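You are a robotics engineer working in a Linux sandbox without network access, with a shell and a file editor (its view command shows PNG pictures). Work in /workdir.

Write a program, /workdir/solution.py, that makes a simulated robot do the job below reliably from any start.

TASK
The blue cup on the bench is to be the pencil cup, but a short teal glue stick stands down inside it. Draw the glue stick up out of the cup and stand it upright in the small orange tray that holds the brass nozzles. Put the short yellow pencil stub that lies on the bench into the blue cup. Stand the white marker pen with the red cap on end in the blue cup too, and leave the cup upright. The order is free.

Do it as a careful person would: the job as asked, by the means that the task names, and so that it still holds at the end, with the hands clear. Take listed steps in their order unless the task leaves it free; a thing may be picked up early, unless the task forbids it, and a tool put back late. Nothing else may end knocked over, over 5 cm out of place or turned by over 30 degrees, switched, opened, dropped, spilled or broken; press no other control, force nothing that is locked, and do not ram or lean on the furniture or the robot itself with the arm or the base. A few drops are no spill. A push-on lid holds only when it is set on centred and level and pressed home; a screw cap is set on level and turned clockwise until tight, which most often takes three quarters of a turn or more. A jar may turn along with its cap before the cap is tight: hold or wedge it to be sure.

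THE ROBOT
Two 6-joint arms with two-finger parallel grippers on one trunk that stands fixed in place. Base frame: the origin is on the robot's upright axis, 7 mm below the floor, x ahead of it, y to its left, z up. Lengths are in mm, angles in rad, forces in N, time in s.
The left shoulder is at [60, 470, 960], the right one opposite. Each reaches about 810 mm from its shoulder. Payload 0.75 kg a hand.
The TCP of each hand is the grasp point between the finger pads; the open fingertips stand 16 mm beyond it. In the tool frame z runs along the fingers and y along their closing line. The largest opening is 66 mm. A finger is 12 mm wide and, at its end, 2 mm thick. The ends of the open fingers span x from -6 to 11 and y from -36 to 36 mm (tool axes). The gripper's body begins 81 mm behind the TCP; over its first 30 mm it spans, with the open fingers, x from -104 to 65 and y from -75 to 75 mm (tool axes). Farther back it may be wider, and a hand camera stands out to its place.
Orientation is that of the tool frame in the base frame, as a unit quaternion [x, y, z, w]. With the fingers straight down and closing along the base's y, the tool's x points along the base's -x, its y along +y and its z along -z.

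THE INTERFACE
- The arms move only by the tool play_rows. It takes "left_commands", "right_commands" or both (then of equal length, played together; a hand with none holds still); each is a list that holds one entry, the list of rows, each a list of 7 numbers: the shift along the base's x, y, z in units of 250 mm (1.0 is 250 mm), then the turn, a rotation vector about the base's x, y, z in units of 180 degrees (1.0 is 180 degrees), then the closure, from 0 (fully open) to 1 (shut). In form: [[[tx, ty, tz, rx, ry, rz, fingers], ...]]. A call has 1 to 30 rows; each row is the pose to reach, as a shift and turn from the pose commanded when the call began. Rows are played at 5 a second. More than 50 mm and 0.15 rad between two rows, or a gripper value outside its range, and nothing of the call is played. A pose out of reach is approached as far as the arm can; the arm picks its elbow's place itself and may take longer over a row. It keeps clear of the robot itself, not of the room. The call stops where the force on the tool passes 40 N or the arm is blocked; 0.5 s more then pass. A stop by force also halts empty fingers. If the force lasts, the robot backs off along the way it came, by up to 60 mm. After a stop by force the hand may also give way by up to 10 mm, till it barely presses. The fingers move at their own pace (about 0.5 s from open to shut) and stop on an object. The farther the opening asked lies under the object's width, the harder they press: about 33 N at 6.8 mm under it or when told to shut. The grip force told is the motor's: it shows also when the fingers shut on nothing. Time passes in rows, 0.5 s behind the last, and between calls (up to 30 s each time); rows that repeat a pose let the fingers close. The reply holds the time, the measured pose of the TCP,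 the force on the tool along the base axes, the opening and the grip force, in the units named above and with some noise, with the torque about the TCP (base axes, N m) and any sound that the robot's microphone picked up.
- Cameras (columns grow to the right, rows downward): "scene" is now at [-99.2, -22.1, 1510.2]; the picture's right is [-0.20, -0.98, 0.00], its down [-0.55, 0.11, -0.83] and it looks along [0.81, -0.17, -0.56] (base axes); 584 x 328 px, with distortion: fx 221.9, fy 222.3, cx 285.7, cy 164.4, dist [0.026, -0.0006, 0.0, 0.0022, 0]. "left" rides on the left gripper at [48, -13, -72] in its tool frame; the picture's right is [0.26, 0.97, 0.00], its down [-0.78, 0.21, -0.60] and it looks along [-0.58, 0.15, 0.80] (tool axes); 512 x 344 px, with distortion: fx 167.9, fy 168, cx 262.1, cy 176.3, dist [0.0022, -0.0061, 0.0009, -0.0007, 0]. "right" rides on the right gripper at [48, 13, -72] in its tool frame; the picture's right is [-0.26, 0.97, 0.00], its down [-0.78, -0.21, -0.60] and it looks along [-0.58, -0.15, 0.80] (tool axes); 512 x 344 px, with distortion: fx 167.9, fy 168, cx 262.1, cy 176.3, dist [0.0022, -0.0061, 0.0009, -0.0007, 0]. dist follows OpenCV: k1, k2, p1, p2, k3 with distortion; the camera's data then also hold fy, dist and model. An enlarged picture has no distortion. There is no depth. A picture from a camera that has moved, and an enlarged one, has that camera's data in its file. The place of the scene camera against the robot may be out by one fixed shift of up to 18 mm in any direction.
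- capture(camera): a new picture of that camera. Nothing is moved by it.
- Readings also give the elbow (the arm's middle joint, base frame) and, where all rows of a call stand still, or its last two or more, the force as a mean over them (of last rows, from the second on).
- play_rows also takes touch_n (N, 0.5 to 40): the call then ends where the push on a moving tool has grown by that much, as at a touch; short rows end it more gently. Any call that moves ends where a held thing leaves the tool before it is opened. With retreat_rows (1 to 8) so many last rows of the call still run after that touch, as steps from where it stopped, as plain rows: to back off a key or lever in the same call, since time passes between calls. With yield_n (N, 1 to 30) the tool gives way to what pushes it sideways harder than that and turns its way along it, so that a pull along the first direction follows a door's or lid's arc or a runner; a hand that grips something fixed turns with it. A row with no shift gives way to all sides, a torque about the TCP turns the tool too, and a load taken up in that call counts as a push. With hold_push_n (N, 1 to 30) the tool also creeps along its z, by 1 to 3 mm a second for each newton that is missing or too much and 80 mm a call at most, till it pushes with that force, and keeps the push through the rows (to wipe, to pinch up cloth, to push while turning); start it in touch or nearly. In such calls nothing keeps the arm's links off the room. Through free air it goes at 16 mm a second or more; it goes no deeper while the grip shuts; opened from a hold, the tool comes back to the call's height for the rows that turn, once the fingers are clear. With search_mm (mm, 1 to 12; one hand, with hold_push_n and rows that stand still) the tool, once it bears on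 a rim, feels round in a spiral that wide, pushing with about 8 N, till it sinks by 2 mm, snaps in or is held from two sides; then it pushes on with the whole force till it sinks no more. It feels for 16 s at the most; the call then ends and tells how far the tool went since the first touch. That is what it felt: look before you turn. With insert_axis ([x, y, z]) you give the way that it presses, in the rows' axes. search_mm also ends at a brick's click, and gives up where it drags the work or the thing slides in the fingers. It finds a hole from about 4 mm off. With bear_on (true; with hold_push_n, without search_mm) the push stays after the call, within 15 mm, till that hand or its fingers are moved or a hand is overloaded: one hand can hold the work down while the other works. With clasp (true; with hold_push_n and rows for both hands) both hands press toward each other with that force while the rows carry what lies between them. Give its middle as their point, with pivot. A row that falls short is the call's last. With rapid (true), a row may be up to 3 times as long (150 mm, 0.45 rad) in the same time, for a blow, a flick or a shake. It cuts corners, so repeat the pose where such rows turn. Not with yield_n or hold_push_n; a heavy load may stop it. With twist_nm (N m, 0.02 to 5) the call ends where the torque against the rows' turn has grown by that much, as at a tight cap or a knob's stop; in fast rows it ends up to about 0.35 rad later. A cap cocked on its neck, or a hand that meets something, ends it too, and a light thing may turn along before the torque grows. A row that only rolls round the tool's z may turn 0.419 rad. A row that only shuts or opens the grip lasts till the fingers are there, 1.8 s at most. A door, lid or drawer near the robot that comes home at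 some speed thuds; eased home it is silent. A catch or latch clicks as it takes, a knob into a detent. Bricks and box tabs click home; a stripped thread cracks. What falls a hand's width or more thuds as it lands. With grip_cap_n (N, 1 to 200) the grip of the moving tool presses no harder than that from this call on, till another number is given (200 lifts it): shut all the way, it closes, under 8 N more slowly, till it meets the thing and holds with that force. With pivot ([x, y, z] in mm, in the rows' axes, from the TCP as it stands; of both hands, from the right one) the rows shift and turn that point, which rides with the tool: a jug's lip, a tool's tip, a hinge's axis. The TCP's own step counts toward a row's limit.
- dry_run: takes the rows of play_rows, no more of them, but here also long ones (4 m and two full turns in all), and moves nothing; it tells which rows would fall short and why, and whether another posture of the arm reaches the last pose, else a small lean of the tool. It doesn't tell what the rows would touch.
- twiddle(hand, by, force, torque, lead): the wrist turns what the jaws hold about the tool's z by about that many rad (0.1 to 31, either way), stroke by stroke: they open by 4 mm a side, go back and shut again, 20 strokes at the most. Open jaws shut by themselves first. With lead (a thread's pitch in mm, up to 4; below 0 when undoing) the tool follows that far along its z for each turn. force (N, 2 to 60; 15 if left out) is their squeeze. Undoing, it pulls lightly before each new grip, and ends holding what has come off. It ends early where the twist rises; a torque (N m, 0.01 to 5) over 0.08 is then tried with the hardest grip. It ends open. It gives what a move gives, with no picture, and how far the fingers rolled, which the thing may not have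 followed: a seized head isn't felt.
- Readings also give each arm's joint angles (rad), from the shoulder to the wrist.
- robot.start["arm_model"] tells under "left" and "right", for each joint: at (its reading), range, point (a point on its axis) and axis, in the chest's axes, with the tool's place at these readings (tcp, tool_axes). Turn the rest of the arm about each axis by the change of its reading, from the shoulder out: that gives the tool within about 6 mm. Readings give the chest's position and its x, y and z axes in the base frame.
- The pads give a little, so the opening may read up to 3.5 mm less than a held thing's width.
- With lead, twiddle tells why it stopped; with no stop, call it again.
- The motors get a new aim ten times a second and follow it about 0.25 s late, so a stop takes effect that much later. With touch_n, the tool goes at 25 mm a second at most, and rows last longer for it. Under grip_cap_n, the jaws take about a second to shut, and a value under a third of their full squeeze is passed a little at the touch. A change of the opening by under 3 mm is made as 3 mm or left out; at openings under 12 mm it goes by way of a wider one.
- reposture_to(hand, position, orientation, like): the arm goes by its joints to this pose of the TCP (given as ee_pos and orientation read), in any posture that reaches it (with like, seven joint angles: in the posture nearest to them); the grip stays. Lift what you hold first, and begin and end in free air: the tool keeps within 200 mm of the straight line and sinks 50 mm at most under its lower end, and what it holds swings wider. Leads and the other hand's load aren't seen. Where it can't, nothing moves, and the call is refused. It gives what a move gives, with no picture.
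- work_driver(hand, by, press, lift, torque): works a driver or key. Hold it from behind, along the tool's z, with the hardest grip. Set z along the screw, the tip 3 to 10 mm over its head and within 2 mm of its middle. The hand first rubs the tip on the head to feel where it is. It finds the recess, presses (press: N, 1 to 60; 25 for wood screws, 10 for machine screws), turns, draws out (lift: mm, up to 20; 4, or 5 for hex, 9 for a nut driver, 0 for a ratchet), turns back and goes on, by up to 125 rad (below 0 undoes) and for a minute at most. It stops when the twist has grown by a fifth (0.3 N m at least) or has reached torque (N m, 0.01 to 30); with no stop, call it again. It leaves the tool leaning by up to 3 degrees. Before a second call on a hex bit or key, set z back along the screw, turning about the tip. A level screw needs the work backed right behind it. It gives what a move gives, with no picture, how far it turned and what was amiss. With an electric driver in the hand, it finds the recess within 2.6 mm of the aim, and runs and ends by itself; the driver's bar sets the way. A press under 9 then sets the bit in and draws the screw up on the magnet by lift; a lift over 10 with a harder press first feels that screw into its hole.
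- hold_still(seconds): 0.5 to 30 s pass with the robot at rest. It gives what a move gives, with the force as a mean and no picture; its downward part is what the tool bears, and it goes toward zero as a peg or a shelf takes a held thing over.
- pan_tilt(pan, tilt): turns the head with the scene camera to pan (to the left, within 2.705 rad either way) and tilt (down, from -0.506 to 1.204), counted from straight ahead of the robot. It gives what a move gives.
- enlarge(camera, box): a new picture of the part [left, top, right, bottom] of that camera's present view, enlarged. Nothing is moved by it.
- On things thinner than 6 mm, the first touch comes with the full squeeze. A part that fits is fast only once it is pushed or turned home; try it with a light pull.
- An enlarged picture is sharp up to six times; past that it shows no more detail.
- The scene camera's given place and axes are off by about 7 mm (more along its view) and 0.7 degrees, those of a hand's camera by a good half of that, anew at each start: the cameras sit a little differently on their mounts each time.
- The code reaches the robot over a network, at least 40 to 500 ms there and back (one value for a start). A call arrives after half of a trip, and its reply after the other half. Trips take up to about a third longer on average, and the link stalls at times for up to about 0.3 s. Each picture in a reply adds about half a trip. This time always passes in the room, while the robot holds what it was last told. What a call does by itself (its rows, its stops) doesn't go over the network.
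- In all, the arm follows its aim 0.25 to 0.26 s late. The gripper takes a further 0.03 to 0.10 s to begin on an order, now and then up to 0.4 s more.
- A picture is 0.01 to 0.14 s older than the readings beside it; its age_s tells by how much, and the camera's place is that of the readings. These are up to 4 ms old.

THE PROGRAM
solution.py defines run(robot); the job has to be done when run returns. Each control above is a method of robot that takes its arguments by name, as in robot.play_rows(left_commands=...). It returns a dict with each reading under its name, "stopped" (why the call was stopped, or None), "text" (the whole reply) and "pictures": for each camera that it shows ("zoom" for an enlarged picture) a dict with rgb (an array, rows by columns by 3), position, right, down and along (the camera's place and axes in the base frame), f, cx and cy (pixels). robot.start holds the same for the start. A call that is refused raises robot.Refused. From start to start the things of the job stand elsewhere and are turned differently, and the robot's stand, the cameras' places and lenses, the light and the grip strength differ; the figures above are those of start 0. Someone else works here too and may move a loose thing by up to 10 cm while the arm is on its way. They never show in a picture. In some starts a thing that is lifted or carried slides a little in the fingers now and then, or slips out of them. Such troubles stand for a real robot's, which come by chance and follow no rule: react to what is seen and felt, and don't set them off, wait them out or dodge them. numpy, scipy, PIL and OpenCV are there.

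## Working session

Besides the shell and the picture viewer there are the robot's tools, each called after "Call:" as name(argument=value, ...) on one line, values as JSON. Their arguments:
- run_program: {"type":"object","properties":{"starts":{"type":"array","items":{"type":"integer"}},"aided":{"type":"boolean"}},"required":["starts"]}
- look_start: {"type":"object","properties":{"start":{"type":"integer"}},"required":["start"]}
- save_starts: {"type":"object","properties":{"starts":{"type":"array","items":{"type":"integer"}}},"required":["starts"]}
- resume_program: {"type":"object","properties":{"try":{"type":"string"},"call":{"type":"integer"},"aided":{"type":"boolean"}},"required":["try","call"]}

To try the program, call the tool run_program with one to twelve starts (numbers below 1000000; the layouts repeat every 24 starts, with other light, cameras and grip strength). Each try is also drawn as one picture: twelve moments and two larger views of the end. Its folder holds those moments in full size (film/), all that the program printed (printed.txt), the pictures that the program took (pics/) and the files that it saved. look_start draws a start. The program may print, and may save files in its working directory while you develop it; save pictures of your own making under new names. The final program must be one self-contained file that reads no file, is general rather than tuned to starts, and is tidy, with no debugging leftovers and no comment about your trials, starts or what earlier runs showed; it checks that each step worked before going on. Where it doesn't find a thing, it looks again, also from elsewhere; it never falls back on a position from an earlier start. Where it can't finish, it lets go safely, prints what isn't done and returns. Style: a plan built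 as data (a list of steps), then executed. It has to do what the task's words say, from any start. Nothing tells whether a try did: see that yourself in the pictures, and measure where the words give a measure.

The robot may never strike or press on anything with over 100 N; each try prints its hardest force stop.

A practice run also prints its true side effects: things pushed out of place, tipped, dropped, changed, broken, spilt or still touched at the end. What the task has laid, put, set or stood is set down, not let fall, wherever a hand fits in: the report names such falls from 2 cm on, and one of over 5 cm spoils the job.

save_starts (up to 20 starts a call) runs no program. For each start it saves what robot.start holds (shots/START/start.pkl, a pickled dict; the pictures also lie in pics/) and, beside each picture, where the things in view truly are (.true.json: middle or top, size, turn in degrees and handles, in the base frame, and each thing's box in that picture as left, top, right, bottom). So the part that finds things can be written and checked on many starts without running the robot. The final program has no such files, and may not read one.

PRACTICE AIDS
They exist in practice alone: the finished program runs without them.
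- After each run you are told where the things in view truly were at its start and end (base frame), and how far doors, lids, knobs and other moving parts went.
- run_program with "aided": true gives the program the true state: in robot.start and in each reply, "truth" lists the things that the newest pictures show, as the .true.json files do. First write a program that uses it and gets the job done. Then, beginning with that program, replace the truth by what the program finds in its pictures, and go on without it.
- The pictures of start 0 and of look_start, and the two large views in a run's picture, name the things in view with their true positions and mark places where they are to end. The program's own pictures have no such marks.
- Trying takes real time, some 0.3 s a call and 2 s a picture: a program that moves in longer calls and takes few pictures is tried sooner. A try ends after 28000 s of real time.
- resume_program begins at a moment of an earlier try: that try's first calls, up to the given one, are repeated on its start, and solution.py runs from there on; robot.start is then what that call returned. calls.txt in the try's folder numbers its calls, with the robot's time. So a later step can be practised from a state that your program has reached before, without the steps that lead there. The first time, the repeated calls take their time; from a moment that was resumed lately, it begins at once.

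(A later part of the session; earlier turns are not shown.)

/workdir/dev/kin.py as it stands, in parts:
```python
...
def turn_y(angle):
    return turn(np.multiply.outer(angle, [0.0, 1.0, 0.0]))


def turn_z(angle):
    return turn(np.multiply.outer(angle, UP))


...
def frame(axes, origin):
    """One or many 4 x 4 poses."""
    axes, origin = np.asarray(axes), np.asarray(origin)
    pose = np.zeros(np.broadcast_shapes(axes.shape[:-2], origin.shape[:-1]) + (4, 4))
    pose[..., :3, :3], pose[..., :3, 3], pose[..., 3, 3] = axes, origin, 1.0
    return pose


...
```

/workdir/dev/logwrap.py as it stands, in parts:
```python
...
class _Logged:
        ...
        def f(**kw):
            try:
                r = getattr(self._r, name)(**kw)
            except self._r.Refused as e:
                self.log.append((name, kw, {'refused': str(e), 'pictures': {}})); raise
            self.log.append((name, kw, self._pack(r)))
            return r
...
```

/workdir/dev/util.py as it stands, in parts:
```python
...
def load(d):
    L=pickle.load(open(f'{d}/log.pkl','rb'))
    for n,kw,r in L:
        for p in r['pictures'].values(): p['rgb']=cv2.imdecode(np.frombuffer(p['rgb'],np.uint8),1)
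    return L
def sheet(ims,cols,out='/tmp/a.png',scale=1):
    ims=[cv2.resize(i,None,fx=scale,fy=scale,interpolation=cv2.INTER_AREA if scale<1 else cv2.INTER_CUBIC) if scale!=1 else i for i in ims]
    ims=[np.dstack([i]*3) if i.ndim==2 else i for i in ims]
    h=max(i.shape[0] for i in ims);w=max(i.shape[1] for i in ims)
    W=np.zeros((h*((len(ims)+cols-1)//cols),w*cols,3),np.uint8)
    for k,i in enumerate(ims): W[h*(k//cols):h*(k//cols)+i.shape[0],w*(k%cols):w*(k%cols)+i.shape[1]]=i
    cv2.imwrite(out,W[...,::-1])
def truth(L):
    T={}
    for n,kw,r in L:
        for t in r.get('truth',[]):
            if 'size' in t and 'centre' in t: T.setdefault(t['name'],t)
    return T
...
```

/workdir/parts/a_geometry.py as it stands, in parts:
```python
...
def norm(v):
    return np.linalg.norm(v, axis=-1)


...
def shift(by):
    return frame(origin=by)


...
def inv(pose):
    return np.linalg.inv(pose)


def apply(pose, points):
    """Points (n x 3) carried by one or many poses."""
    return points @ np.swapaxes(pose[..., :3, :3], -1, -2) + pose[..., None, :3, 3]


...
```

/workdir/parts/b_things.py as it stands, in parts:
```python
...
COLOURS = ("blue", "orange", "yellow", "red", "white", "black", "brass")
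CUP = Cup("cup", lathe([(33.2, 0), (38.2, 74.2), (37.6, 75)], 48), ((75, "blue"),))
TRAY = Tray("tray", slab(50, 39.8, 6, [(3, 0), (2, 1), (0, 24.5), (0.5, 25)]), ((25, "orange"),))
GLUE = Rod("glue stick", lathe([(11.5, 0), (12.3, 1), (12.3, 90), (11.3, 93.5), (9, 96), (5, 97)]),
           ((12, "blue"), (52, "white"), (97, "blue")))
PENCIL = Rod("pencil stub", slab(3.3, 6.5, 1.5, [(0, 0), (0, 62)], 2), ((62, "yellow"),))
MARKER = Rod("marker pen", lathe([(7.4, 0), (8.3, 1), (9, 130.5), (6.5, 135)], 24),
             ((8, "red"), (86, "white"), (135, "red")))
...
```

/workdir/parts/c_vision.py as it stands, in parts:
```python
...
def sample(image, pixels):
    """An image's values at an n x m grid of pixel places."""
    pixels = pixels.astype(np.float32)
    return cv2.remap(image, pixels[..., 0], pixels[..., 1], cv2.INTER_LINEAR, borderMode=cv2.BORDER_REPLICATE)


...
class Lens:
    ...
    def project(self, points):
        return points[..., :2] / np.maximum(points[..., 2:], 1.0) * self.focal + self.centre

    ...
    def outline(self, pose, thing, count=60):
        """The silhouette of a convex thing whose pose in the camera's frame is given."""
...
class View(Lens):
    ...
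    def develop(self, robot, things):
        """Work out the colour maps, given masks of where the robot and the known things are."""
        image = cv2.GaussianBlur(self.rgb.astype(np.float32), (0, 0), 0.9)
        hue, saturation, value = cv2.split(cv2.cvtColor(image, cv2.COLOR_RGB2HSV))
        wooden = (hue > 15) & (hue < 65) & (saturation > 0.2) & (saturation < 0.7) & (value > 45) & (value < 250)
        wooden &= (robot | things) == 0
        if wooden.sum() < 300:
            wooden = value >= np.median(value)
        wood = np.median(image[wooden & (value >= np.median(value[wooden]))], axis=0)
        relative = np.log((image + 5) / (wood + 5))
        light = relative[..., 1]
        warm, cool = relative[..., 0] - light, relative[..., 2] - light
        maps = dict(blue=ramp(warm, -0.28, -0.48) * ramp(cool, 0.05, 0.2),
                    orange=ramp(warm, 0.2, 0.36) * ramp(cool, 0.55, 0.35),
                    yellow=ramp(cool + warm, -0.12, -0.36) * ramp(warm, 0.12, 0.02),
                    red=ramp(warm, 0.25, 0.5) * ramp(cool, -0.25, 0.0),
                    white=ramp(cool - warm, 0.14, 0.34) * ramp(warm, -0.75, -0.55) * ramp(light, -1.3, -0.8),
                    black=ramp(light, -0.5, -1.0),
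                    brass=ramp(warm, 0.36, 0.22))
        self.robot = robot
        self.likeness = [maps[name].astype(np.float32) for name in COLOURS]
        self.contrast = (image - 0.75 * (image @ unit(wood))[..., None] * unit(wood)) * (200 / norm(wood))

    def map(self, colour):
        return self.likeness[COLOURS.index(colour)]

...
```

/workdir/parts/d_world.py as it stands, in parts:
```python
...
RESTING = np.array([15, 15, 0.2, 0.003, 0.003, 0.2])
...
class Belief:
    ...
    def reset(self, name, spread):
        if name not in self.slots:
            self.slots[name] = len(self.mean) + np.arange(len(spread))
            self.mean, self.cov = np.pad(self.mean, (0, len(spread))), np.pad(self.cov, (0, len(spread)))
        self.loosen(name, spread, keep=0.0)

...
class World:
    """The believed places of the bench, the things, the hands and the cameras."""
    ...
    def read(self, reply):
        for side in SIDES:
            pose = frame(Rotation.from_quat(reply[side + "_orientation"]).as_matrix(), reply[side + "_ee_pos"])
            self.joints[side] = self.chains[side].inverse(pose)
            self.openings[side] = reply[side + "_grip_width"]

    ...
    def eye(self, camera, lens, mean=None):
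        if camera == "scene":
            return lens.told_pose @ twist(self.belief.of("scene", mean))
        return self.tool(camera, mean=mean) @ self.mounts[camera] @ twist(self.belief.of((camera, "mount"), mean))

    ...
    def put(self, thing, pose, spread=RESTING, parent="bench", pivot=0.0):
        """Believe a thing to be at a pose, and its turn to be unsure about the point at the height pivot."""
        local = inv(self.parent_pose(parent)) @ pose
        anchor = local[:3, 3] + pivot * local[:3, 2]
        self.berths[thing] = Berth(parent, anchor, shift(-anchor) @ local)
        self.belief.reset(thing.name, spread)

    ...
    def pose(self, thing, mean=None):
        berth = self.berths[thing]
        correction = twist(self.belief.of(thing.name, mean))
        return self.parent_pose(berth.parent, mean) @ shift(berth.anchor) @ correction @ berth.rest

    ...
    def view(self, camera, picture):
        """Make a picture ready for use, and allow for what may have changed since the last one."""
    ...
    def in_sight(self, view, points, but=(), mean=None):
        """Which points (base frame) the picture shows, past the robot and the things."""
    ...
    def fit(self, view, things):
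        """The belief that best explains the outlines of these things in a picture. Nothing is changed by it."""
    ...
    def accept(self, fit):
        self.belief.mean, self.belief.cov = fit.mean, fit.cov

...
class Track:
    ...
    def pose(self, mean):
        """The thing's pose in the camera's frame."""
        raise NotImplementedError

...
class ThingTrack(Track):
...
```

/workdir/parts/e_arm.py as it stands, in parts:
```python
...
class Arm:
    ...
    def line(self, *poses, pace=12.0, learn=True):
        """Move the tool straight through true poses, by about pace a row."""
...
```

Call:
run_program(starts=[36,37,38,39,40,41,42,43,44,45,46,47], aided=true)

```text
start 36: the program ran to its end; ended at 17 s after 11 calls; force stops 0; side effects: none; picture: runs/007_start36/film.png
truly, at the start (base frame, mm): glue stick middle [532.0, 23.0, 926.0], turned -134.0 degrees; screw tray top [491.0, 115.0, 872.0], turned -133.0 degrees; carpenter pencil middle [426.0, 30.0, 872.0], turned 110.0 degrees; printed cup middle [532.0, 23.0, 906.0], turned -134.0 degrees; marker pen middle [621.0, -118.0, 878.0], turned -139.0 degrees; brass nozzle middle [477.0, 111.0, 877.0], turned -143.0 degrees; screw tray middle [491.0, 115.0, 881.0], turned -133.0 degrees; ball bearing middle [630.0, 109.0, 872.0], turned -134.0 degrees; ball bearing middle [659.0, 81.0, 872.0], turned -134.0 degrees
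truly, at the end (base frame, mm): glue stick middle [532.0, 23.0, 926.0], turned -134.0 degrees; screw tray top [491.0, 115.0, 872.0], turned -133.0 degrees; carpenter pencil middle [426.0, 30.0, 872.0], turned 110.0 degrees; printed cup middle [532.0, 23.0, 906.0], turned -134.0 degrees; marker pen middle [621.0, -118.0, 878.0], turned -139.0 degrees
[[0.109, -0.485, 1.799, -0.0, 1.754, 0.011], [0.099, -0.488, 1.799, 0.0, 1.755, -0.003]]

start 37: the program ran to its end; ended at 15 s after 11 calls; force stops 0; side effects: none; picture: runs/007_start37/film.png
truly, at the start (base frame, mm): glue stick middle [554.0, 6.0, 926.0], turned -94.0 degrees; screw tray top [382.0, 106.0, 871.0], turned 78.0 degrees; carpenter pencil middle [482.0, -8.0, 871.0], turned 15.0 degrees; printed cup middle [554.0, 6.0, 906.0], turned -94.0 degrees; marker pen middle [629.0, -119.0, 877.0], turned 33.0 degrees; screw tray middle [382.0, 106.0, 881.0], turned 78.0 degrees; brass nozzle middle [392.0, 117.0, 876.0], turned 68.0 degrees; brass nozzle middle [387.0, 93.0, 876.0], turned 68.0 degrees; press ram middle [465.0, 414.0, 1031.0], slid to -0.0 (shut 0.0, open 62.0); press lever middle [505.0, 454.0, 1128.0], turned to -0.0 degrees (shut 0.0, open 110.0); ball bearing middle [574.0, 135.0, 872.0], turned -94.0 degrees; sanding block middle [546.0, 287.0, 883.0], turned -94.0 degrees; printed wheel middle [589.0, 204.0, 874.0], turned -94.0 degrees; cleaning cloth middle [294.0, 278.0, 734.0], its own corners [[297.0, 390.0, 655.0], [281.0, 163.0, 662.0], [294.0, 171.0, 663.0], [303.0, 397.0, 670.0]], 9% lying open; ball bearing middle [614.0, 132.0, 872.0], turned -94.0 degrees
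truly, at the end (base frame, mm): glue stick middle [554.0, 6.0, 926.0], turned -94.0 degrees; screw tray top [382.0, 106.0, 871.0], turned 78.0 degrees; carpenter pencil middle [482.0, -8.0, 871.0], turned 15.0 degrees; printed cup middle [554.0, 6.0, 906.0], turned -94.0 degrees; marker pen middle [629.0, -119.0, 877.0], turned 33.0 degrees; press ram middle [465.0, 414.0, 1031.0], slid to -0.0 (shut 0.0, open 62.0); press lever middle [505.0, 454.0, 1128.0], turned to -0.0 degrees (shut 0.0, open 110.0); sanding block middle [546.0, 287.0, 883.0], turned -94.0 degrees; steel cup middle [635.0, 401.0, 898.0], turned -94.0 degrees; cleaning cloth middle [294.0, 278.0, 734.0], its own corners [[297.0, 390.0, 655.0], [281.0, 163.0, 662.0], [294.0, 171.0, 663.0], [303.0, 397.0, 670.0]], 9% lying open; brass nozzle middle [392.0, 117.0, 876.0], turned 68.0 degrees; lid middle [704.0, 516.0, 1032.0], turned -4.0 degrees; screw tray middle [382.0, 106.0, 881.0], turned 78.0 degrees
truly, parts that move: press ram slides from 0 (shut) to 62 (open) mm: -0 at the start, -0 to -0 on the way, -0 at the end; press lever turns from 0 (shut) to 110 (open) degrees: -0 at the start, -0 to -0 on the way, -0 at the end
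[[0.102, -0.483, 1.792, -0.002, 1.758, 0.003], [0.103, -0.489, 1.798, -0.002, 1.757, 0.005]]

start 38: the program ran to its end; ended at 15 s after 11 calls; force stops 0; side effects: none; picture: runs/007_start38/film.png
truly, at the start (base frame, mm): glue stick middle [528.0, 44.0, 916.0], turned -130.0 degrees; screw tray top [497.0, 256.0, 862.0], turned 134.0 degrees; carpenter pencil middle [318.0, 101.0, 862.0], turned 174.0 degrees; printed cup middle [528.0, 44.0, 896.0], turned -130.0 degrees; marker pen middle [628.0, -130.0, 868.0], turned 137.0 degrees; screw tray middle [497.0, 256.0, 871.0], turned 134.0 degrees; ball bearing middle [620.0, 137.0, 862.0], turned -130.0 degrees; ball bearing middle [650.0, 112.0, 862.0], turned -130.0 degrees; printed wheel middle [672.0, 185.0, 865.0], turned -130.0 degrees
truly, at the end (base frame, mm): glue stick middle [528.0, 44.0, 916.0], turned -130.0 degrees; screw tray top [497.0, 256.0, 862.0], turned 134.0 degrees; carpenter pencil middle [318.0, 101.0, 862.0], turned 174.0 degrees; printed cup middle [528.0, 44.0, 896.0], turned -130.0 degrees; marker pen middle [628.0, -130.0, 868.0], turned 137.0 degrees; screw tray middle [497.0, 256.0, 871.0], turned 134.0 degrees; press ram middle [693.0, 428.0, 1021.0], slid to -0.0 (shut 0.0, open 62.0)
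truly, parts that move: press ram slides from 0 (shut) to 62 (open) mm: -0 at the start, -0 to -0 on the way, -0 at the end
[[0.103, -0.483, 1.798, -0.002, 1.755, 0.003], [0.093, -0.488, 1.801, 0.005, 1.751, -0.002]]

start 39: the program ran to its end; ended at 16 s after 11 calls; force stops 0; side effects: none; picture: runs/007_start39/film.png
truly, at the start (base frame, mm): glue stick middle [526.0, -39.0, 924.0], turned -137.0 degrees; screw tray top [452.0, 64.0, 870.0], turned 40.0 degrees; carpenter pencil middle [389.0, 5.0, 870.0], turned 67.0 degrees; printed cup middle [526.0, -39.0, 904.0], turned -137.0 degrees; marker pen middle [578.0, -291.0, 876.0], turned 98.0 degrees; brass nozzle middle [447.0, 50.0, 875.0], turned 30.0 degrees; screw tray middle [452.0, 64.0, 879.0], turned 40.0 degrees; brass nozzle middle [466.0, 66.0, 875.0], turned 30.0 degrees; ball bearing middle [627.0, 43.0, 870.0], turned -137.0 degrees
truly, at the end (base frame, mm): glue stick middle [526.0, -39.0, 924.0], turned -137.0 degrees; screw tray top [452.0, 64.0, 870.0], turned 40.0 degrees; carpenter pencil middle [389.0, 5.0, 870.0], turned 67.0 degrees; printed cup middle [526.0, -39.0, 904.0], turned -137.0 degrees; marker pen middle [578.0, -291.0, 876.0], turned 98.0 degrees
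[[0.1, -0.489, 1.801, 0.002, 1.748, 0.003], [0.1, -0.491, 1.804, 0.002, 1.748, 0.002]]

start 40: the program ran to its end; ended at 11 s after 10 calls; force stops 0; side effects: none; picture: runs/007_start40/film.png
truly, at the start (base frame, mm): glue stick middle [511.0, -27.0, 926.0], turned -139.0 degrees; screw tray top [591.0, 225.0, 872.0], turned 38.0 degrees; carpenter pencil middle [350.0, 92.0, 872.0], turned -57.0 degrees; printed cup middle [511.0, -27.0, 906.0], turned -139.0 degrees; marker pen middle [622.0, -249.0, 878.0], turned -24.0 degrees; screw tray middle [591.0, 225.0, 881.0], turned 38.0 degrees; ball bearing middle [616.0, 50.0, 872.0], turned -139.0 degrees
truly, at the end (base frame, mm): glue stick middle [511.0, -27.0, 926.0], turned -139.0 degrees; screw tray top [591.0, 225.0, 872.0], turned 38.0 degrees; carpenter pencil middle [350.0, 92.0, 872.0], turned -57.0 degrees; printed cup middle [511.0, -27.0, 906.0], turned -139.0 degrees; marker pen middle [622.0, -249.0, 878.0], turned -24.0 degrees
[[0.101, -0.495, 1.806, 0.002, 1.752, 0.003], [0.107, -0.481, 1.796, 0.002, 1.75, 0.011]]

start 41: the program ran to its end; ended at 13 s after 11 calls; force stops 0; side effects: none; picture: runs/007_start41/film.png
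truly, at the start (base frame, mm): glue stick middle [546.0, 5.0, 923.0], turned -130.0 degrees; screw tray top [527.0, 202.0, 868.0], turned 128.0 degrees; carpenter pencil middle [365.0, 86.0, 869.0], turned -19.0 degrees; printed cup middle [546.0, 5.0, 903.0], turned -130.0 degrees; marker pen middle [550.0, -96.0, 874.0], turned -45.0 degrees; screw tray middle [527.0, 202.0, 878.0], turned 128.0 degrees; ball bearing middle [638.0, 97.0, 869.0], turned -130.0 degrees
truly, at the end (base frame, mm): glue stick middle [546.0, 5.0, 923.0], turned -130.0 degrees; screw tray top [527.0, 202.0, 868.0], turned 128.0 degrees; carpenter pencil middle [365.0, 86.0, 869.0], turned -19.0 degrees; printed cup middle [546.0, 5.0, 903.0], turned -130.0 degrees; marker pen middle [550.0, -96.0, 874.0], turned -45.0 degrees; screw tray middle [527.0, 202.0, 878.0], turned 128.0 degrees
[[0.101, -0.491, 1.8, -0.0, 1.754, 0.001], [0.105, -0.487, 1.797, 0.004, 1.753, 0.001]]

start 42: the program ran to its end; ended at 13 s after 12 calls; force stops 0; side effects: none; picture: runs/007_start42/film.png
truly, at the start (base frame, mm): glue stick middle [536.0, 2.0, 922.0], turned -139.0 degrees; screw tray top [554.0, 243.0, 868.0], turned -104.0 degrees; carpenter pencil middle [336.0, 55.0, 868.0], turned -116.0 degrees; printed cup middle [536.0, 2.0, 903.0], turned -139.0 degrees; marker pen middle [476.0, -113.0, 874.0], turned 172.0 degrees; screw tray middle [554.0, 243.0, 877.0], turned -104.0 degrees
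truly, at the end (base frame, mm): glue stick middle [536.0, 2.0, 922.0], turned -139.0 degrees; screw tray top [554.0, 243.0, 868.0], turned -104.0 degrees; carpenter pencil middle [336.0, 55.0, 868.0], turned -116.0 degrees; printed cup middle [536.0, 2.0, 903.0], turned -139.0 degrees; marker pen middle [476.0, -113.0, 874.0], turned 172.0 degrees; screw tray middle [554.0, 243.0, 877.0], turned -104.0 degrees
[[0.105, -0.493, 1.8, -0.001, 1.747, 0.002], [0.099, -0.49, 1.807, 0.004, 1.746, 0.002]]

start 43: the program ran to its end; ended at 13 s after 11 calls; force stops 0; side effects: none; picture: runs/007_start43/film.png
truly, at the start (base frame, mm): glue stick middle [526.0, -22.0, 916.0], turned -139.0 degrees; screw tray top [558.0, 219.0, 862.0], turned 63.0 degrees; carpenter pencil middle [433.0, 130.0, 862.0], turned 127.0 degrees; printed cup middle [526.0, -22.0, 896.0], turned -139.0 degrees; marker pen middle [536.0, -159.0, 868.0], turned 38.0 degrees; screw tray middle [558.0, 219.0, 871.0], turned 63.0 degrees
truly, at the end (base frame, mm): glue stick middle [526.0, -22.0, 916.0], turned -139.0 degrees; screw tray top [558.0, 219.0, 862.0], turned 63.0 degrees; carpenter pencil middle [433.0, 130.0, 862.0], turned 127.0 degrees; printed cup middle [526.0, -22.0, 896.0], turned -139.0 degrees; marker pen middle [536.0, -159.0, 868.0], turned 38.0 degrees; screw tray middle [558.0, 219.0, 871.0], turned 63.0 degrees
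[[0.097, -0.484, 1.796, 0.0, 1.749, -0.003], [0.101, -0.489, 1.794, -0.0, 1.753, 0.003]]

start 44: the program ran to its end; ended at 8 s after 10 calls; force stops 0; side effects: none; picture: runs/007_start44/film.png
truly, at the start (base frame, mm): glue stick middle [374.0, -382.0, 923.0], turned 178.0 degrees; screw tray top [475.0, -262.0, 869.0], turned 164.0 degrees; carpenter pencil middle [321.0, -207.0, 869.0], turned 21.0 degrees; printed cup middle [374.0, -382.0, 903.0], turned 178.0 degrees; marker pen middle [310.0, -494.0, 875.0], turned 144.0 degrees; screw tray middle [475.0, -262.0, 878.0], turned 164.0 degrees; ball bearing middle [504.0, -396.0, 869.0], turned 178.0 degrees; ball bearing middle [503.0, -436.0, 869.0], turned 178.0 degrees; hex driver middle [498.0, -536.0, 872.0], turned 178.0 degrees; printed wheel middle [573.0, -408.0, 872.0], turned 178.0 degrees
truly, at the end (base frame, mm): glue stick middle [374.0, -382.0, 923.0], turned 178.0 degrees; screw tray top [475.0, -262.0, 869.0], turned 164.0 degrees; carpenter pencil middle [321.0, -207.0, 869.0], turned 21.0 degrees; printed cup middle [374.0, -382.0, 903.0], turned 178.0 degrees; marker pen middle [310.0, -494.0, 875.0], turned 144.0 degrees; ball bearing middle [503.0, -436.0, 869.0], turned 178.0 degrees; ball bearing middle [504.0, -396.0, 869.0], turned 178.0 degrees; hex driver middle [498.0, -536.0, 872.0], turned 178.0 degrees; screw tray middle [475.0, -262.0, 878.0], turned 164.0 degrees; printed wheel middle [573.0, -408.0, 872.0], turned 178.0 degrees
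[[0.108, -0.488, 1.8, -0.004, 1.75, 0.001], [0.102, -0.49, 1.8, -0.0, 1.749, 0.005]]

start 45: the program ran to its end; ended at 14 s after 12 calls; force stops 0; side effects: none; picture: runs/007_start45/film.png
truly, at the start (base frame, mm): glue stick middle [506.0, -25.0, 918.0], turned -132.0 degrees; screw tray top [540.0, 243.0, 864.0], turned -160.0 degrees; carpenter pencil middle [443.0, 26.0, 864.0], turned -60.0 degrees; printed cup middle [506.0, -25.0, 898.0], turned -132.0 degrees; marker pen middle [617.0, -131.0, 870.0], turned 36.0 degrees; screw tray middle [540.0, 243.0, 873.0], turned -160.0 degrees; ball bearing middle [601.0, 64.0, 864.0], turned -132.0 degrees
truly, at the end (base frame, mm): glue stick middle [506.0, -25.0, 918.0], turned -132.0 degrees; screw tray top [540.0, 243.0, 864.0], turned -160.0 degrees; carpenter pencil middle [443.0, 26.0, 864.0], turned -60.0 degrees; printed cup middle [506.0, -25.0, 898.0], turned -132.0 degrees; marker pen middle [617.0, -131.0, 870.0], turned 36.0 degrees; screw tray middle [540.0, 243.0, 873.0], turned -160.0 degrees; press ram middle [686.0, 351.0, 1023.0], slid to -0.0 (shut 0.0, open 62.0)
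truly, parts that move: press ram slides from 0 (shut) to 62 (open) mm: -0 at the start, -0 to -0 on the way, -0 at the end
[[0.1, -0.487, 1.799, -0.004, 1.754, -0.001], [0.104, -0.489, 1.799, 0.002, 1.751, 0.009]]

start 46: the program ran to its end; ended at 15 s after 12 calls; force stops 0; side effects: none; picture: runs/007_start46/film.png
truly, at the start (base frame, mm): glue stick middle [533.0, -13.0, 911.0], turned -136.0 degrees; screw tray top [570.0, 253.0, 857.0], turned -61.0 degrees; carpenter pencil middle [439.0, 42.0, 857.0], turned -1.0 degrees; printed cup middle [533.0, -13.0, 891.0], turned -136.0 degrees; marker pen middle [527.0, -161.0, 863.0], turned -48.0 degrees; screw tray middle [570.0, 253.0, 866.0], turned -61.0 degrees; ball bearing middle [633.0, 70.0, 857.0], turned -136.0 degrees
truly, at the end (base frame, mm): glue stick middle [533.0, -13.0, 911.0], turned -136.0 degrees; screw tray top [570.0, 253.0, 857.0], turned -61.0 degrees; carpenter pencil middle [439.0, 42.0, 857.0], turned -1.0 degrees; printed cup middle [533.0, -13.0, 891.0], turned -136.0 degrees; marker pen middle [527.0, -161.0, 863.0], turned -48.0 degrees; screw tray middle [570.0, 253.0, 866.0], turned -61.0 degrees
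[[0.105, -0.492, 1.801, 0.004, 1.753, 0.004], [0.101, -0.491, 1.797, 0.002, 1.757, -0.001]]

start 47: the program ran to its end; ended at 17 s after 11 calls; force stops 0; side effects: none; picture: runs/007_start47/film.png
truly, at the start (base frame, mm): glue stick middle [518.0, 40.0, 917.0], turned -129.0 degrees; screw tray top [494.0, 220.0, 862.0], turned -151.0 degrees; carpenter pencil middle [434.0, -11.0, 862.0], turned -37.0 degrees; printed cup middle [518.0, 40.0, 897.0], turned -129.0 degrees; marker pen middle [496.0, -96.0, 868.0], turned 169.0 degrees; screw tray middle [494.0, 220.0, 872.0], turned -151.0 degrees; ball bearing middle [607.0, 136.0, 863.0], turned -129.0 degrees; ball bearing middle [639.0, 111.0, 863.0], turned -129.0 degrees; printed wheel middle [659.0, 184.0, 865.0], turned -129.0 degrees
truly, at the end (base frame, mm): glue stick middle [518.0, 40.0, 917.0], turned -129.0 degrees; screw tray top [494.0, 220.0, 862.0], turned -151.0 degrees; carpenter pencil middle [434.0, -11.0, 862.0], turned -37.0 degrees; printed cup middle [518.0, 40.0, 897.0], turned -129.0 degrees; marker pen middle [496.0, -96.0, 868.0], turned 169.0 degrees; screw tray middle [494.0, 220.0, 872.0], turned -151.0 degrees; press ram middle [675.0, 428.0, 1022.0], slid to -0.0 (shut 0.0, open 62.0)
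truly, parts that move: press ram slides from 0 (shut) to 62 (open) mm: -0 at the start, -0 to -0 on the way, -0 at the end
[[0.098, -0.49, 1.795, -0.002, 1.755, 0.001], [0.096, -0.49, 1.798, 0.002, 1.748, -0.002]]
```

```bash
cd /workdir; ls runs/006_start24; cat > /tmp/s.py <<'EOF'
import sys,glob; sys.path.insert(0,'dev')
from util import *
ims=[]
for k in [24,26,27,29,36,37,40,44,39]:
    L=load(glob.glob(f'runs/00[67]_start{k}')[0])
    P=[p for n,kw,r in L[1:] for p in r['pictures'].values()]
    ims.append(P[2]['rgb'])
sheet(ims,3)
ims=[]
for k in [24,29,44,40]:
    L=load(glob.glob(f'runs/00[67]_start{k}')[0])
    P=[p for n,kw,r in L[1:] for p in r['pictures'].values()]
    ims.append(P[0]['rgb'])
sheet(ims,2,'/tmp/b.png')
EOF
python3 /tmp/s.py
```

```text
calls.txt
film
film.png
log.pkl
pics
printed.txt
solution.py
```

View /tmp/a.png

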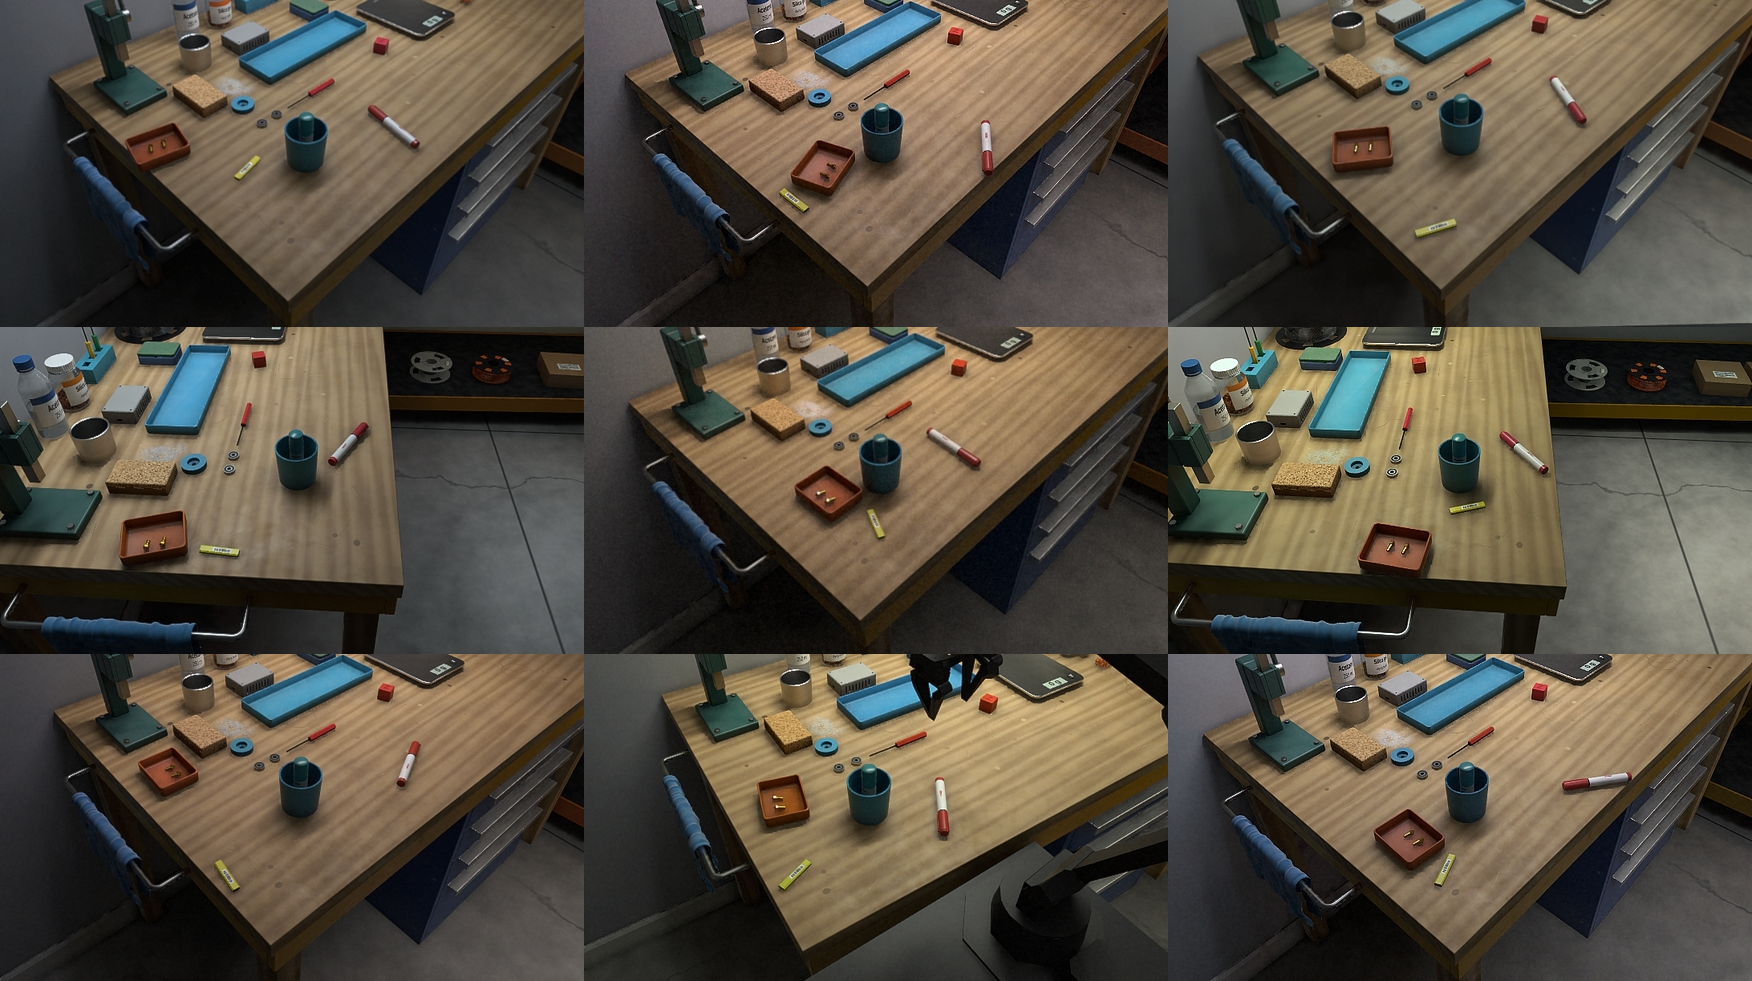

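View /tmp/b.png

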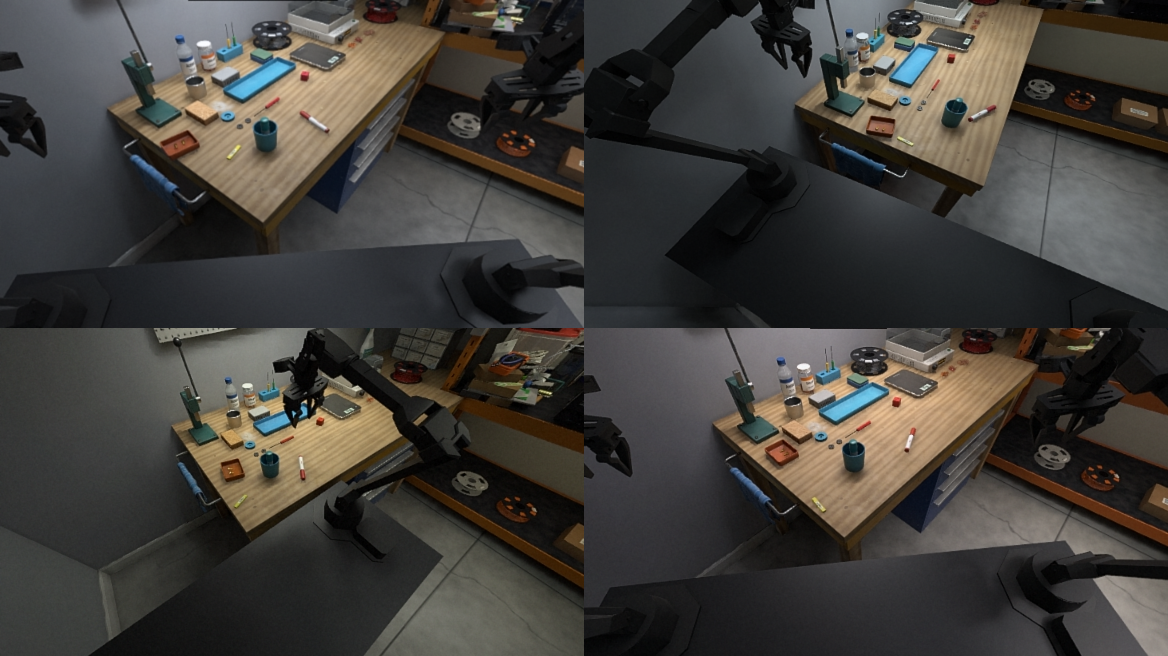

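```bash
cd /workdir && python3 - <<'EOF'
import pickle
for k in range(0,24,2):
    st=pickle.load(open(f'shots/{k}/start.pkl','rb'))
    print(k,[(round(p['f']),p['rgb'].shape[:2],p.get('dist',[None])[0]) for p in st['pictures'].values()], st['head pan, tilt'])
EOF
cat parts/[a-e]_*.py > dev/sol.py
cat > /tmp/s.py <<'EOF'
import sys,glob; sys.path.insert(0,'dev')
from util import *
from sol import *
cols=dict(blue=(0,120,255),orange=(255,128,0),yellow=(255,255,0),red=(255,0,120),white=(255,255,255))
ims=[]
for k in [24,26,37,44]:
    L=load(glob.glob(f'runs/00[67]_start{k}')[0])
    w=World(L[0][2])
    for n,kw,r in L:
        if 'left_ee_pos' in r: w.read(r)
    P=[p for n,kw,r in L[1:] for p in r['pictures'].values()]
    for p,cs in zip(P[3:],[['blue'],['orange'],['red','white'],['yellow']]):
        v=w.view('scene',p)
        m=np.clip(sum(v.map(c)[...,None]*cols[c] for c in cs),0,255).astype(np.uint8)
        ims+= [v.rgb[54:274,182:402],m[54:274,182:402]]
sheet(ims,8)
EOF
python3 /tmp/s.py
```

```text
0 [(222, (328, 584), np.float64(0.026)), (168, (344, 512), np.float64(0.0022)), (168, (344, 512), np.float64(0.0022))] [-0.202, 0.599]
2 [(233, (328, 584), np.float64(0.026)), (168, (344, 512), np.float64(0.0022)), (168, (344, 512), np.float64(0.0022))] [0.108, 0.822]
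4 [(240, (328, 584), np.float64(0.026)), (168, (344, 512), np.float64(0.0022)), (168, (344, 512), np.float64(0.0022))] [0.075, 0.606]
6 [(197, (328, 584), np.float64(0.026)), (168, (344, 512), np.float64(0.0022)), (168, (344, 512), np.float64(0.0022))] [0.042, 0.749]
8 [(208, (328, 584), np.float64(0.026)), (168, (344, 512), np.float64(0.0022)), (168, (344, 512), np.float64(0.0022))] [-0.058, 0.935]
10 [(215, (328, 584), np.float64(0.026)), (168, (344, 512), np.float64(0.0022)), (168, (344, 512), np.float64(0.0022))] [0.185, 0.913]
12 [(211, (328, 584), np.float64(0.026)), (168, (344, 512), np.float64(0.0022)), (168, (344, 512), np.float64(0.0022))] [0.131, 0.958]
14 [(268, (328, 584), np.float64(0.026)), (168, (344, 512), np.float64(0.0022)), (168, (344, 512), np.float64(0.0022))] [-0.079, 0.915]
16 [(211, (328, 584), np.float64(0.026)), (168, (344, 512), np.float64(0.0022)), (168, (344, 512), np.float64(0.0022))] [0.106, 0.887]
18 [(256, (328, 584), np.float64(0.026)), (168, (344, 512), np.float64(0.0022)), (168, (344, 512), np.float64(0.0022))] [0.108, 0.897]
20 [(196, (328, 584), np.float64(0.026)), (168, (344, 512), np.float64(0.0022)), (168, (344, 512), np.float64(0.0022))] [-0.965, 0.756]
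22 [(249, (328, 584), np.float64(0.026)), (168, (344, 512), np.float64(0.0022)), (168, (344, 512), np.float64(0.0022))] [-0.019, 0.944]
```

View /tmp/a.png

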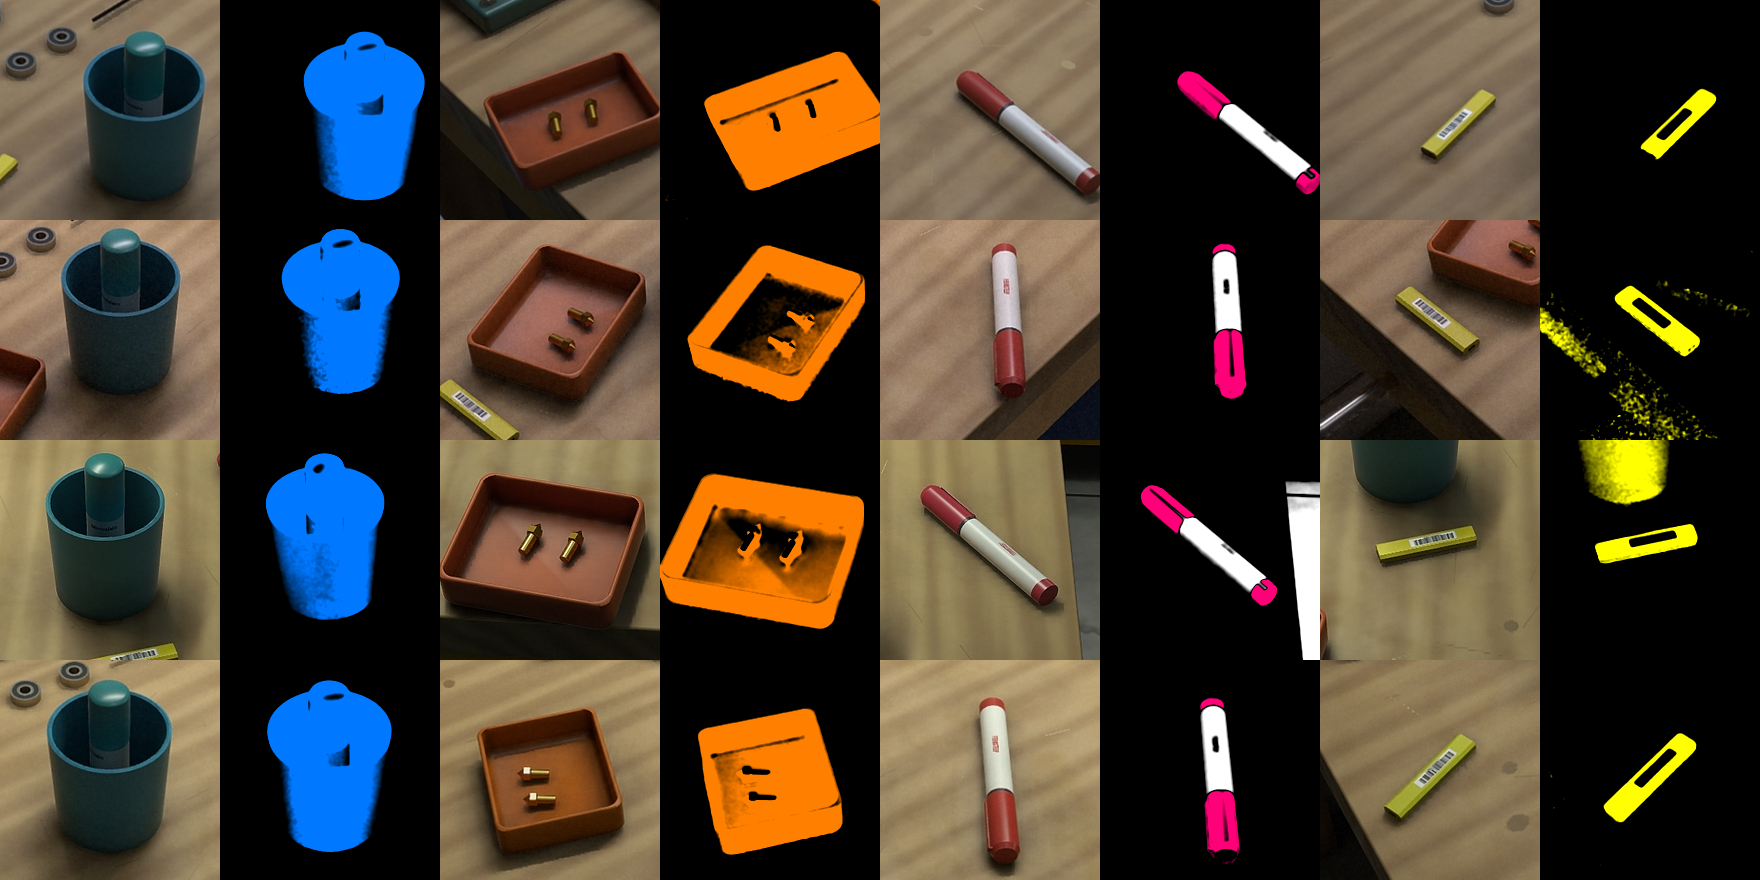

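```bash
cd /workdir && cat > dev/tru.py <<'EOF'
import json, glob, numpy as np
from sol import *
NAMES={CUP:'printed cup',TRAY:'screw tray',MARKER:'marker pen',PENCIL:'carpenter pencil',GLUE:'glue stick'}
def true_poses(T):
    o={}
    z=(T['printed cup']['foot_top_z'][0]+T['printed cup']['centre'][2]-37.6+T['screw tray']['centre'][2]-12.5)/3
    for k,n in NAMES.items():
        t=T[n]; c=np.array(t['centre']); y=np.radians(t['yaw'])
        if k in(CUP,TRAY): o[k]=frame(turn_z(y),[c[0],c[1],z])
        elif k is GLUE: o[k]=frame(np.eye(3),[c[0],c[1],z+9])
        elif k is MARKER: o[k]=frame(turn_z(y)@turn_y(np.pi/2),[c[0],c[1],z+9])@shift([0,0,-67.5])
        else: o[k]=frame(turn_z(y+np.pi/2)@turn_y(np.pi/2),[c[0],c[1],z+3.3])@shift([0,0,-31])
    return o,z
EOF
cat > dev/colours.py <<'EOF'
import sys,glob; sys.path.insert(0,'dev')
from util import *
from tru import *
import sol
def rel(v):
    image = cv2.GaussianBlur(v.rgb.astype(np.float32), (0, 0), 0.9)
    r=np.log((image+5)/(v.wood+5)); return np.dstack([r[...,0]-r[...,1],r[...,2]-r[...,1],r[...,1]])
D={}
for d in sorted(glob.glob('runs/00[67]_start*')):
    L=load(d); w=World(L[0][2])
    for n,kw,r in L:
        if 'left_ee_pos' in r: w.read(r)
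    TP,z=true_poses(truth(L)); w.level=z
    for t,p in TP.items(): w.put(t,p,RESTING*[.1,.1,1,1,1,.1])
    w.belief.reset('bench',[1])
    P=[p for n,kw,r in L[1:] for p in r['pictures'].values()]
    out=''
    for i,p in enumerate(P[2:]):
        v=w.view('scene',p); f=w.fit(v,list(TP)); w.accept(f)
        if i==0: continue
        t=[CUP,TRAY,MARKER,PENCIL][i-1]; out+=f' {t.name[:3]} {f.matched[t]:.2f}/{f.strain:.0f}'
        F=rel(v); T=inv(w.eye('scene',v))@w.pose(t); line=ThingTrack(w,v,t).outline(w.belief.mean)
        for way,tag in((-1,'in'),(1,'out')):
            s=sample(F,(line.pixels+way*2*line.scales[:,None]*line.normals)[:,None])[:,0]
            for c in np.unique(line.colours): D.setdefault((COLOURS[c],tag),[]).append(s[line.colours==c])
        if t is TRAY:
            nz=np.array([[sx*13+dx,-8+dy,7.5] for sx in(-1,1) for dx in(-1.5,0,1.5) for dy in np.linspace(-6,6,7)])
            fl=np.array([[x,y,3] for x in np.linspace(-40,40,12) for y in np.linspace(-30,30,10)])
            fl=fl[(norm(fl[:,None]-nz).min(1)>13)]; fl=fl[w.in_sight(v,apply(w.pose(t),fl))]
            D.setdefault(('brass','in'),[]).append(sample(F,v.project(apply(T,nz))[:,None])[:,0])
            D.setdefault(('brass','out'),[]).append(sample(F,v.project(apply(T,fl))[:,None])[:,0])
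    print(d[-2:],out,np.round(v.wood))
ims=[]
for c in ['blue','orange','yellow','red','white','brass']:
    im=np.full((480,480,3),255,np.uint8)
    for g in np.arange(-1,1.01,.2):
        k=int(240+g*200); col=(120,120,120) if abs(g)<.01 else (220,220,220)
        cv2.line(im,(k,0),(k,480),col); cv2.line(im,(0,k),(480,k),col)
    for tag,col in(('out',(0,0,0)),('in',(255,0,0))):
        for a,b,l in np.concatenate(D[c,tag]): cv2.circle(im,(int(240+a*200),int(240-b*200)),1,col if l>-1.2 else (col[0],0,255),-1)
    cv2.putText(im,c,(5,20),0,.7,(0,0,0)); ims.append(im)
sheet(ims,3)
EOF
python3 - <<'EOF'
import re
s=open('/workdir/parts/c_vision.py').read()
s=s.replace("        self.robot = robot\n","        self.robot, self.wood = robot, wood\n")
open('/workdir/parts/c_vision.py','w').write(s)
EOF
cat parts/[a-e]_*.py > dev/sol.py; time python3 dev/colours.py
```

```text
24  cup 0.59/5 tra 0.95/2 mar 0.65/1 pen 0.87/0 [130. 112.  91.]
25  cup 0.61/5 tra 0.90/2 mar 0.97/1 pen 0.97/0 [135. 104.  78.]
26  cup 0.54/3 tra 0.98/1 mar 0.78/0 pen 1.00/0 [144. 117.  95.]
27  cup 0.56/2 tra 1.00/0 mar 0.75/1 pen 0.67/0 [123. 109.  87.]
28  cup 0.63/4 tra 0.97/0 mar 0.80/1 pen 0.93/0 [125.  93.  68.]
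29  cup 0.54/5 tra 0.98/1 mar 0.90/1 pen 0.62/0 [138. 123. 101.]
30  cup 0.52/4 tra 0.98/1 mar 0.97/0 pen 0.93/0 [136. 109.  90.]
31  cup 0.52/4 tra 0.98/2 mar 0.93/0 pen 0.40/0 [160. 143. 107.]
32  cup 0.54/4 tra 0.90/0 mar 0.70/1 pen 0.68/0 [146. 116.  95.]
33  cup 0.52/6 tra 0.87/2 mar 0.95/0 pen 0.97/1 [130. 119.  90.]
34  cup 0.60/5 tra 1.00/0 mar 0.70/0 pen 0.82/0 [140. 112.  74.]
35  cup 0.56/1 tra 0.98/1 mar 0.95/3 pen 1.00/0 [158. 130.  93.]
36  cup 0.54/5 tra 0.98/1 mar 0.73/0 pen 1.00/0 [141. 115.  86.]
37  cup 0.56/7 tra 0.98/1 mar 0.97/1 pen 0.80/0 [152. 135.  93.]
38  cup 0.57/4 tra 0.97/0 mar 0.95/1 pen 0.83/0 [149. 129.  95.]
39  cup 0.54/4 tra 0.98/6 mar 0.82/0 pen 1.00/1 [142. 122.  98.]
40  cup 0.56/1 tra 0.92/0 mar 0.82/1 pen 0.93/0 [124. 101.  79.]
41  cup 0.57/3 tra 0.97/0 mar 0.82/0 pen 0.70/0 [130. 102.  86.]
42  cup 0.56/3 tra 0.98/0 mar 0.92/1 pen 0.95/2 [181. 162. 115.]
43  cup 0.59/3 tra 1.00/0 mar 0.72/0 pen 1.00/0 [129. 111.  89.]
44  cup 0.57/3 tra 1.00/0 mar 0.78/0 pen 0.83/1 [142. 123.  88.]
45  cup 0.52/5 tra 0.98/1 mar 0.67/1 pen 0.92/0 [160. 131. 115.]
46  cup 0.54/3 tra 0.97/1 mar 0.93/0 pen 0.90/0 [147. 129.  95.]
47  cup 0.62/4 tra 0.97/1 mar 0.92/0 pen 0.93/0 [151. 119.  95.]
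real	0m8.763s
user	0m8.873s
sys	0m0.128s
```

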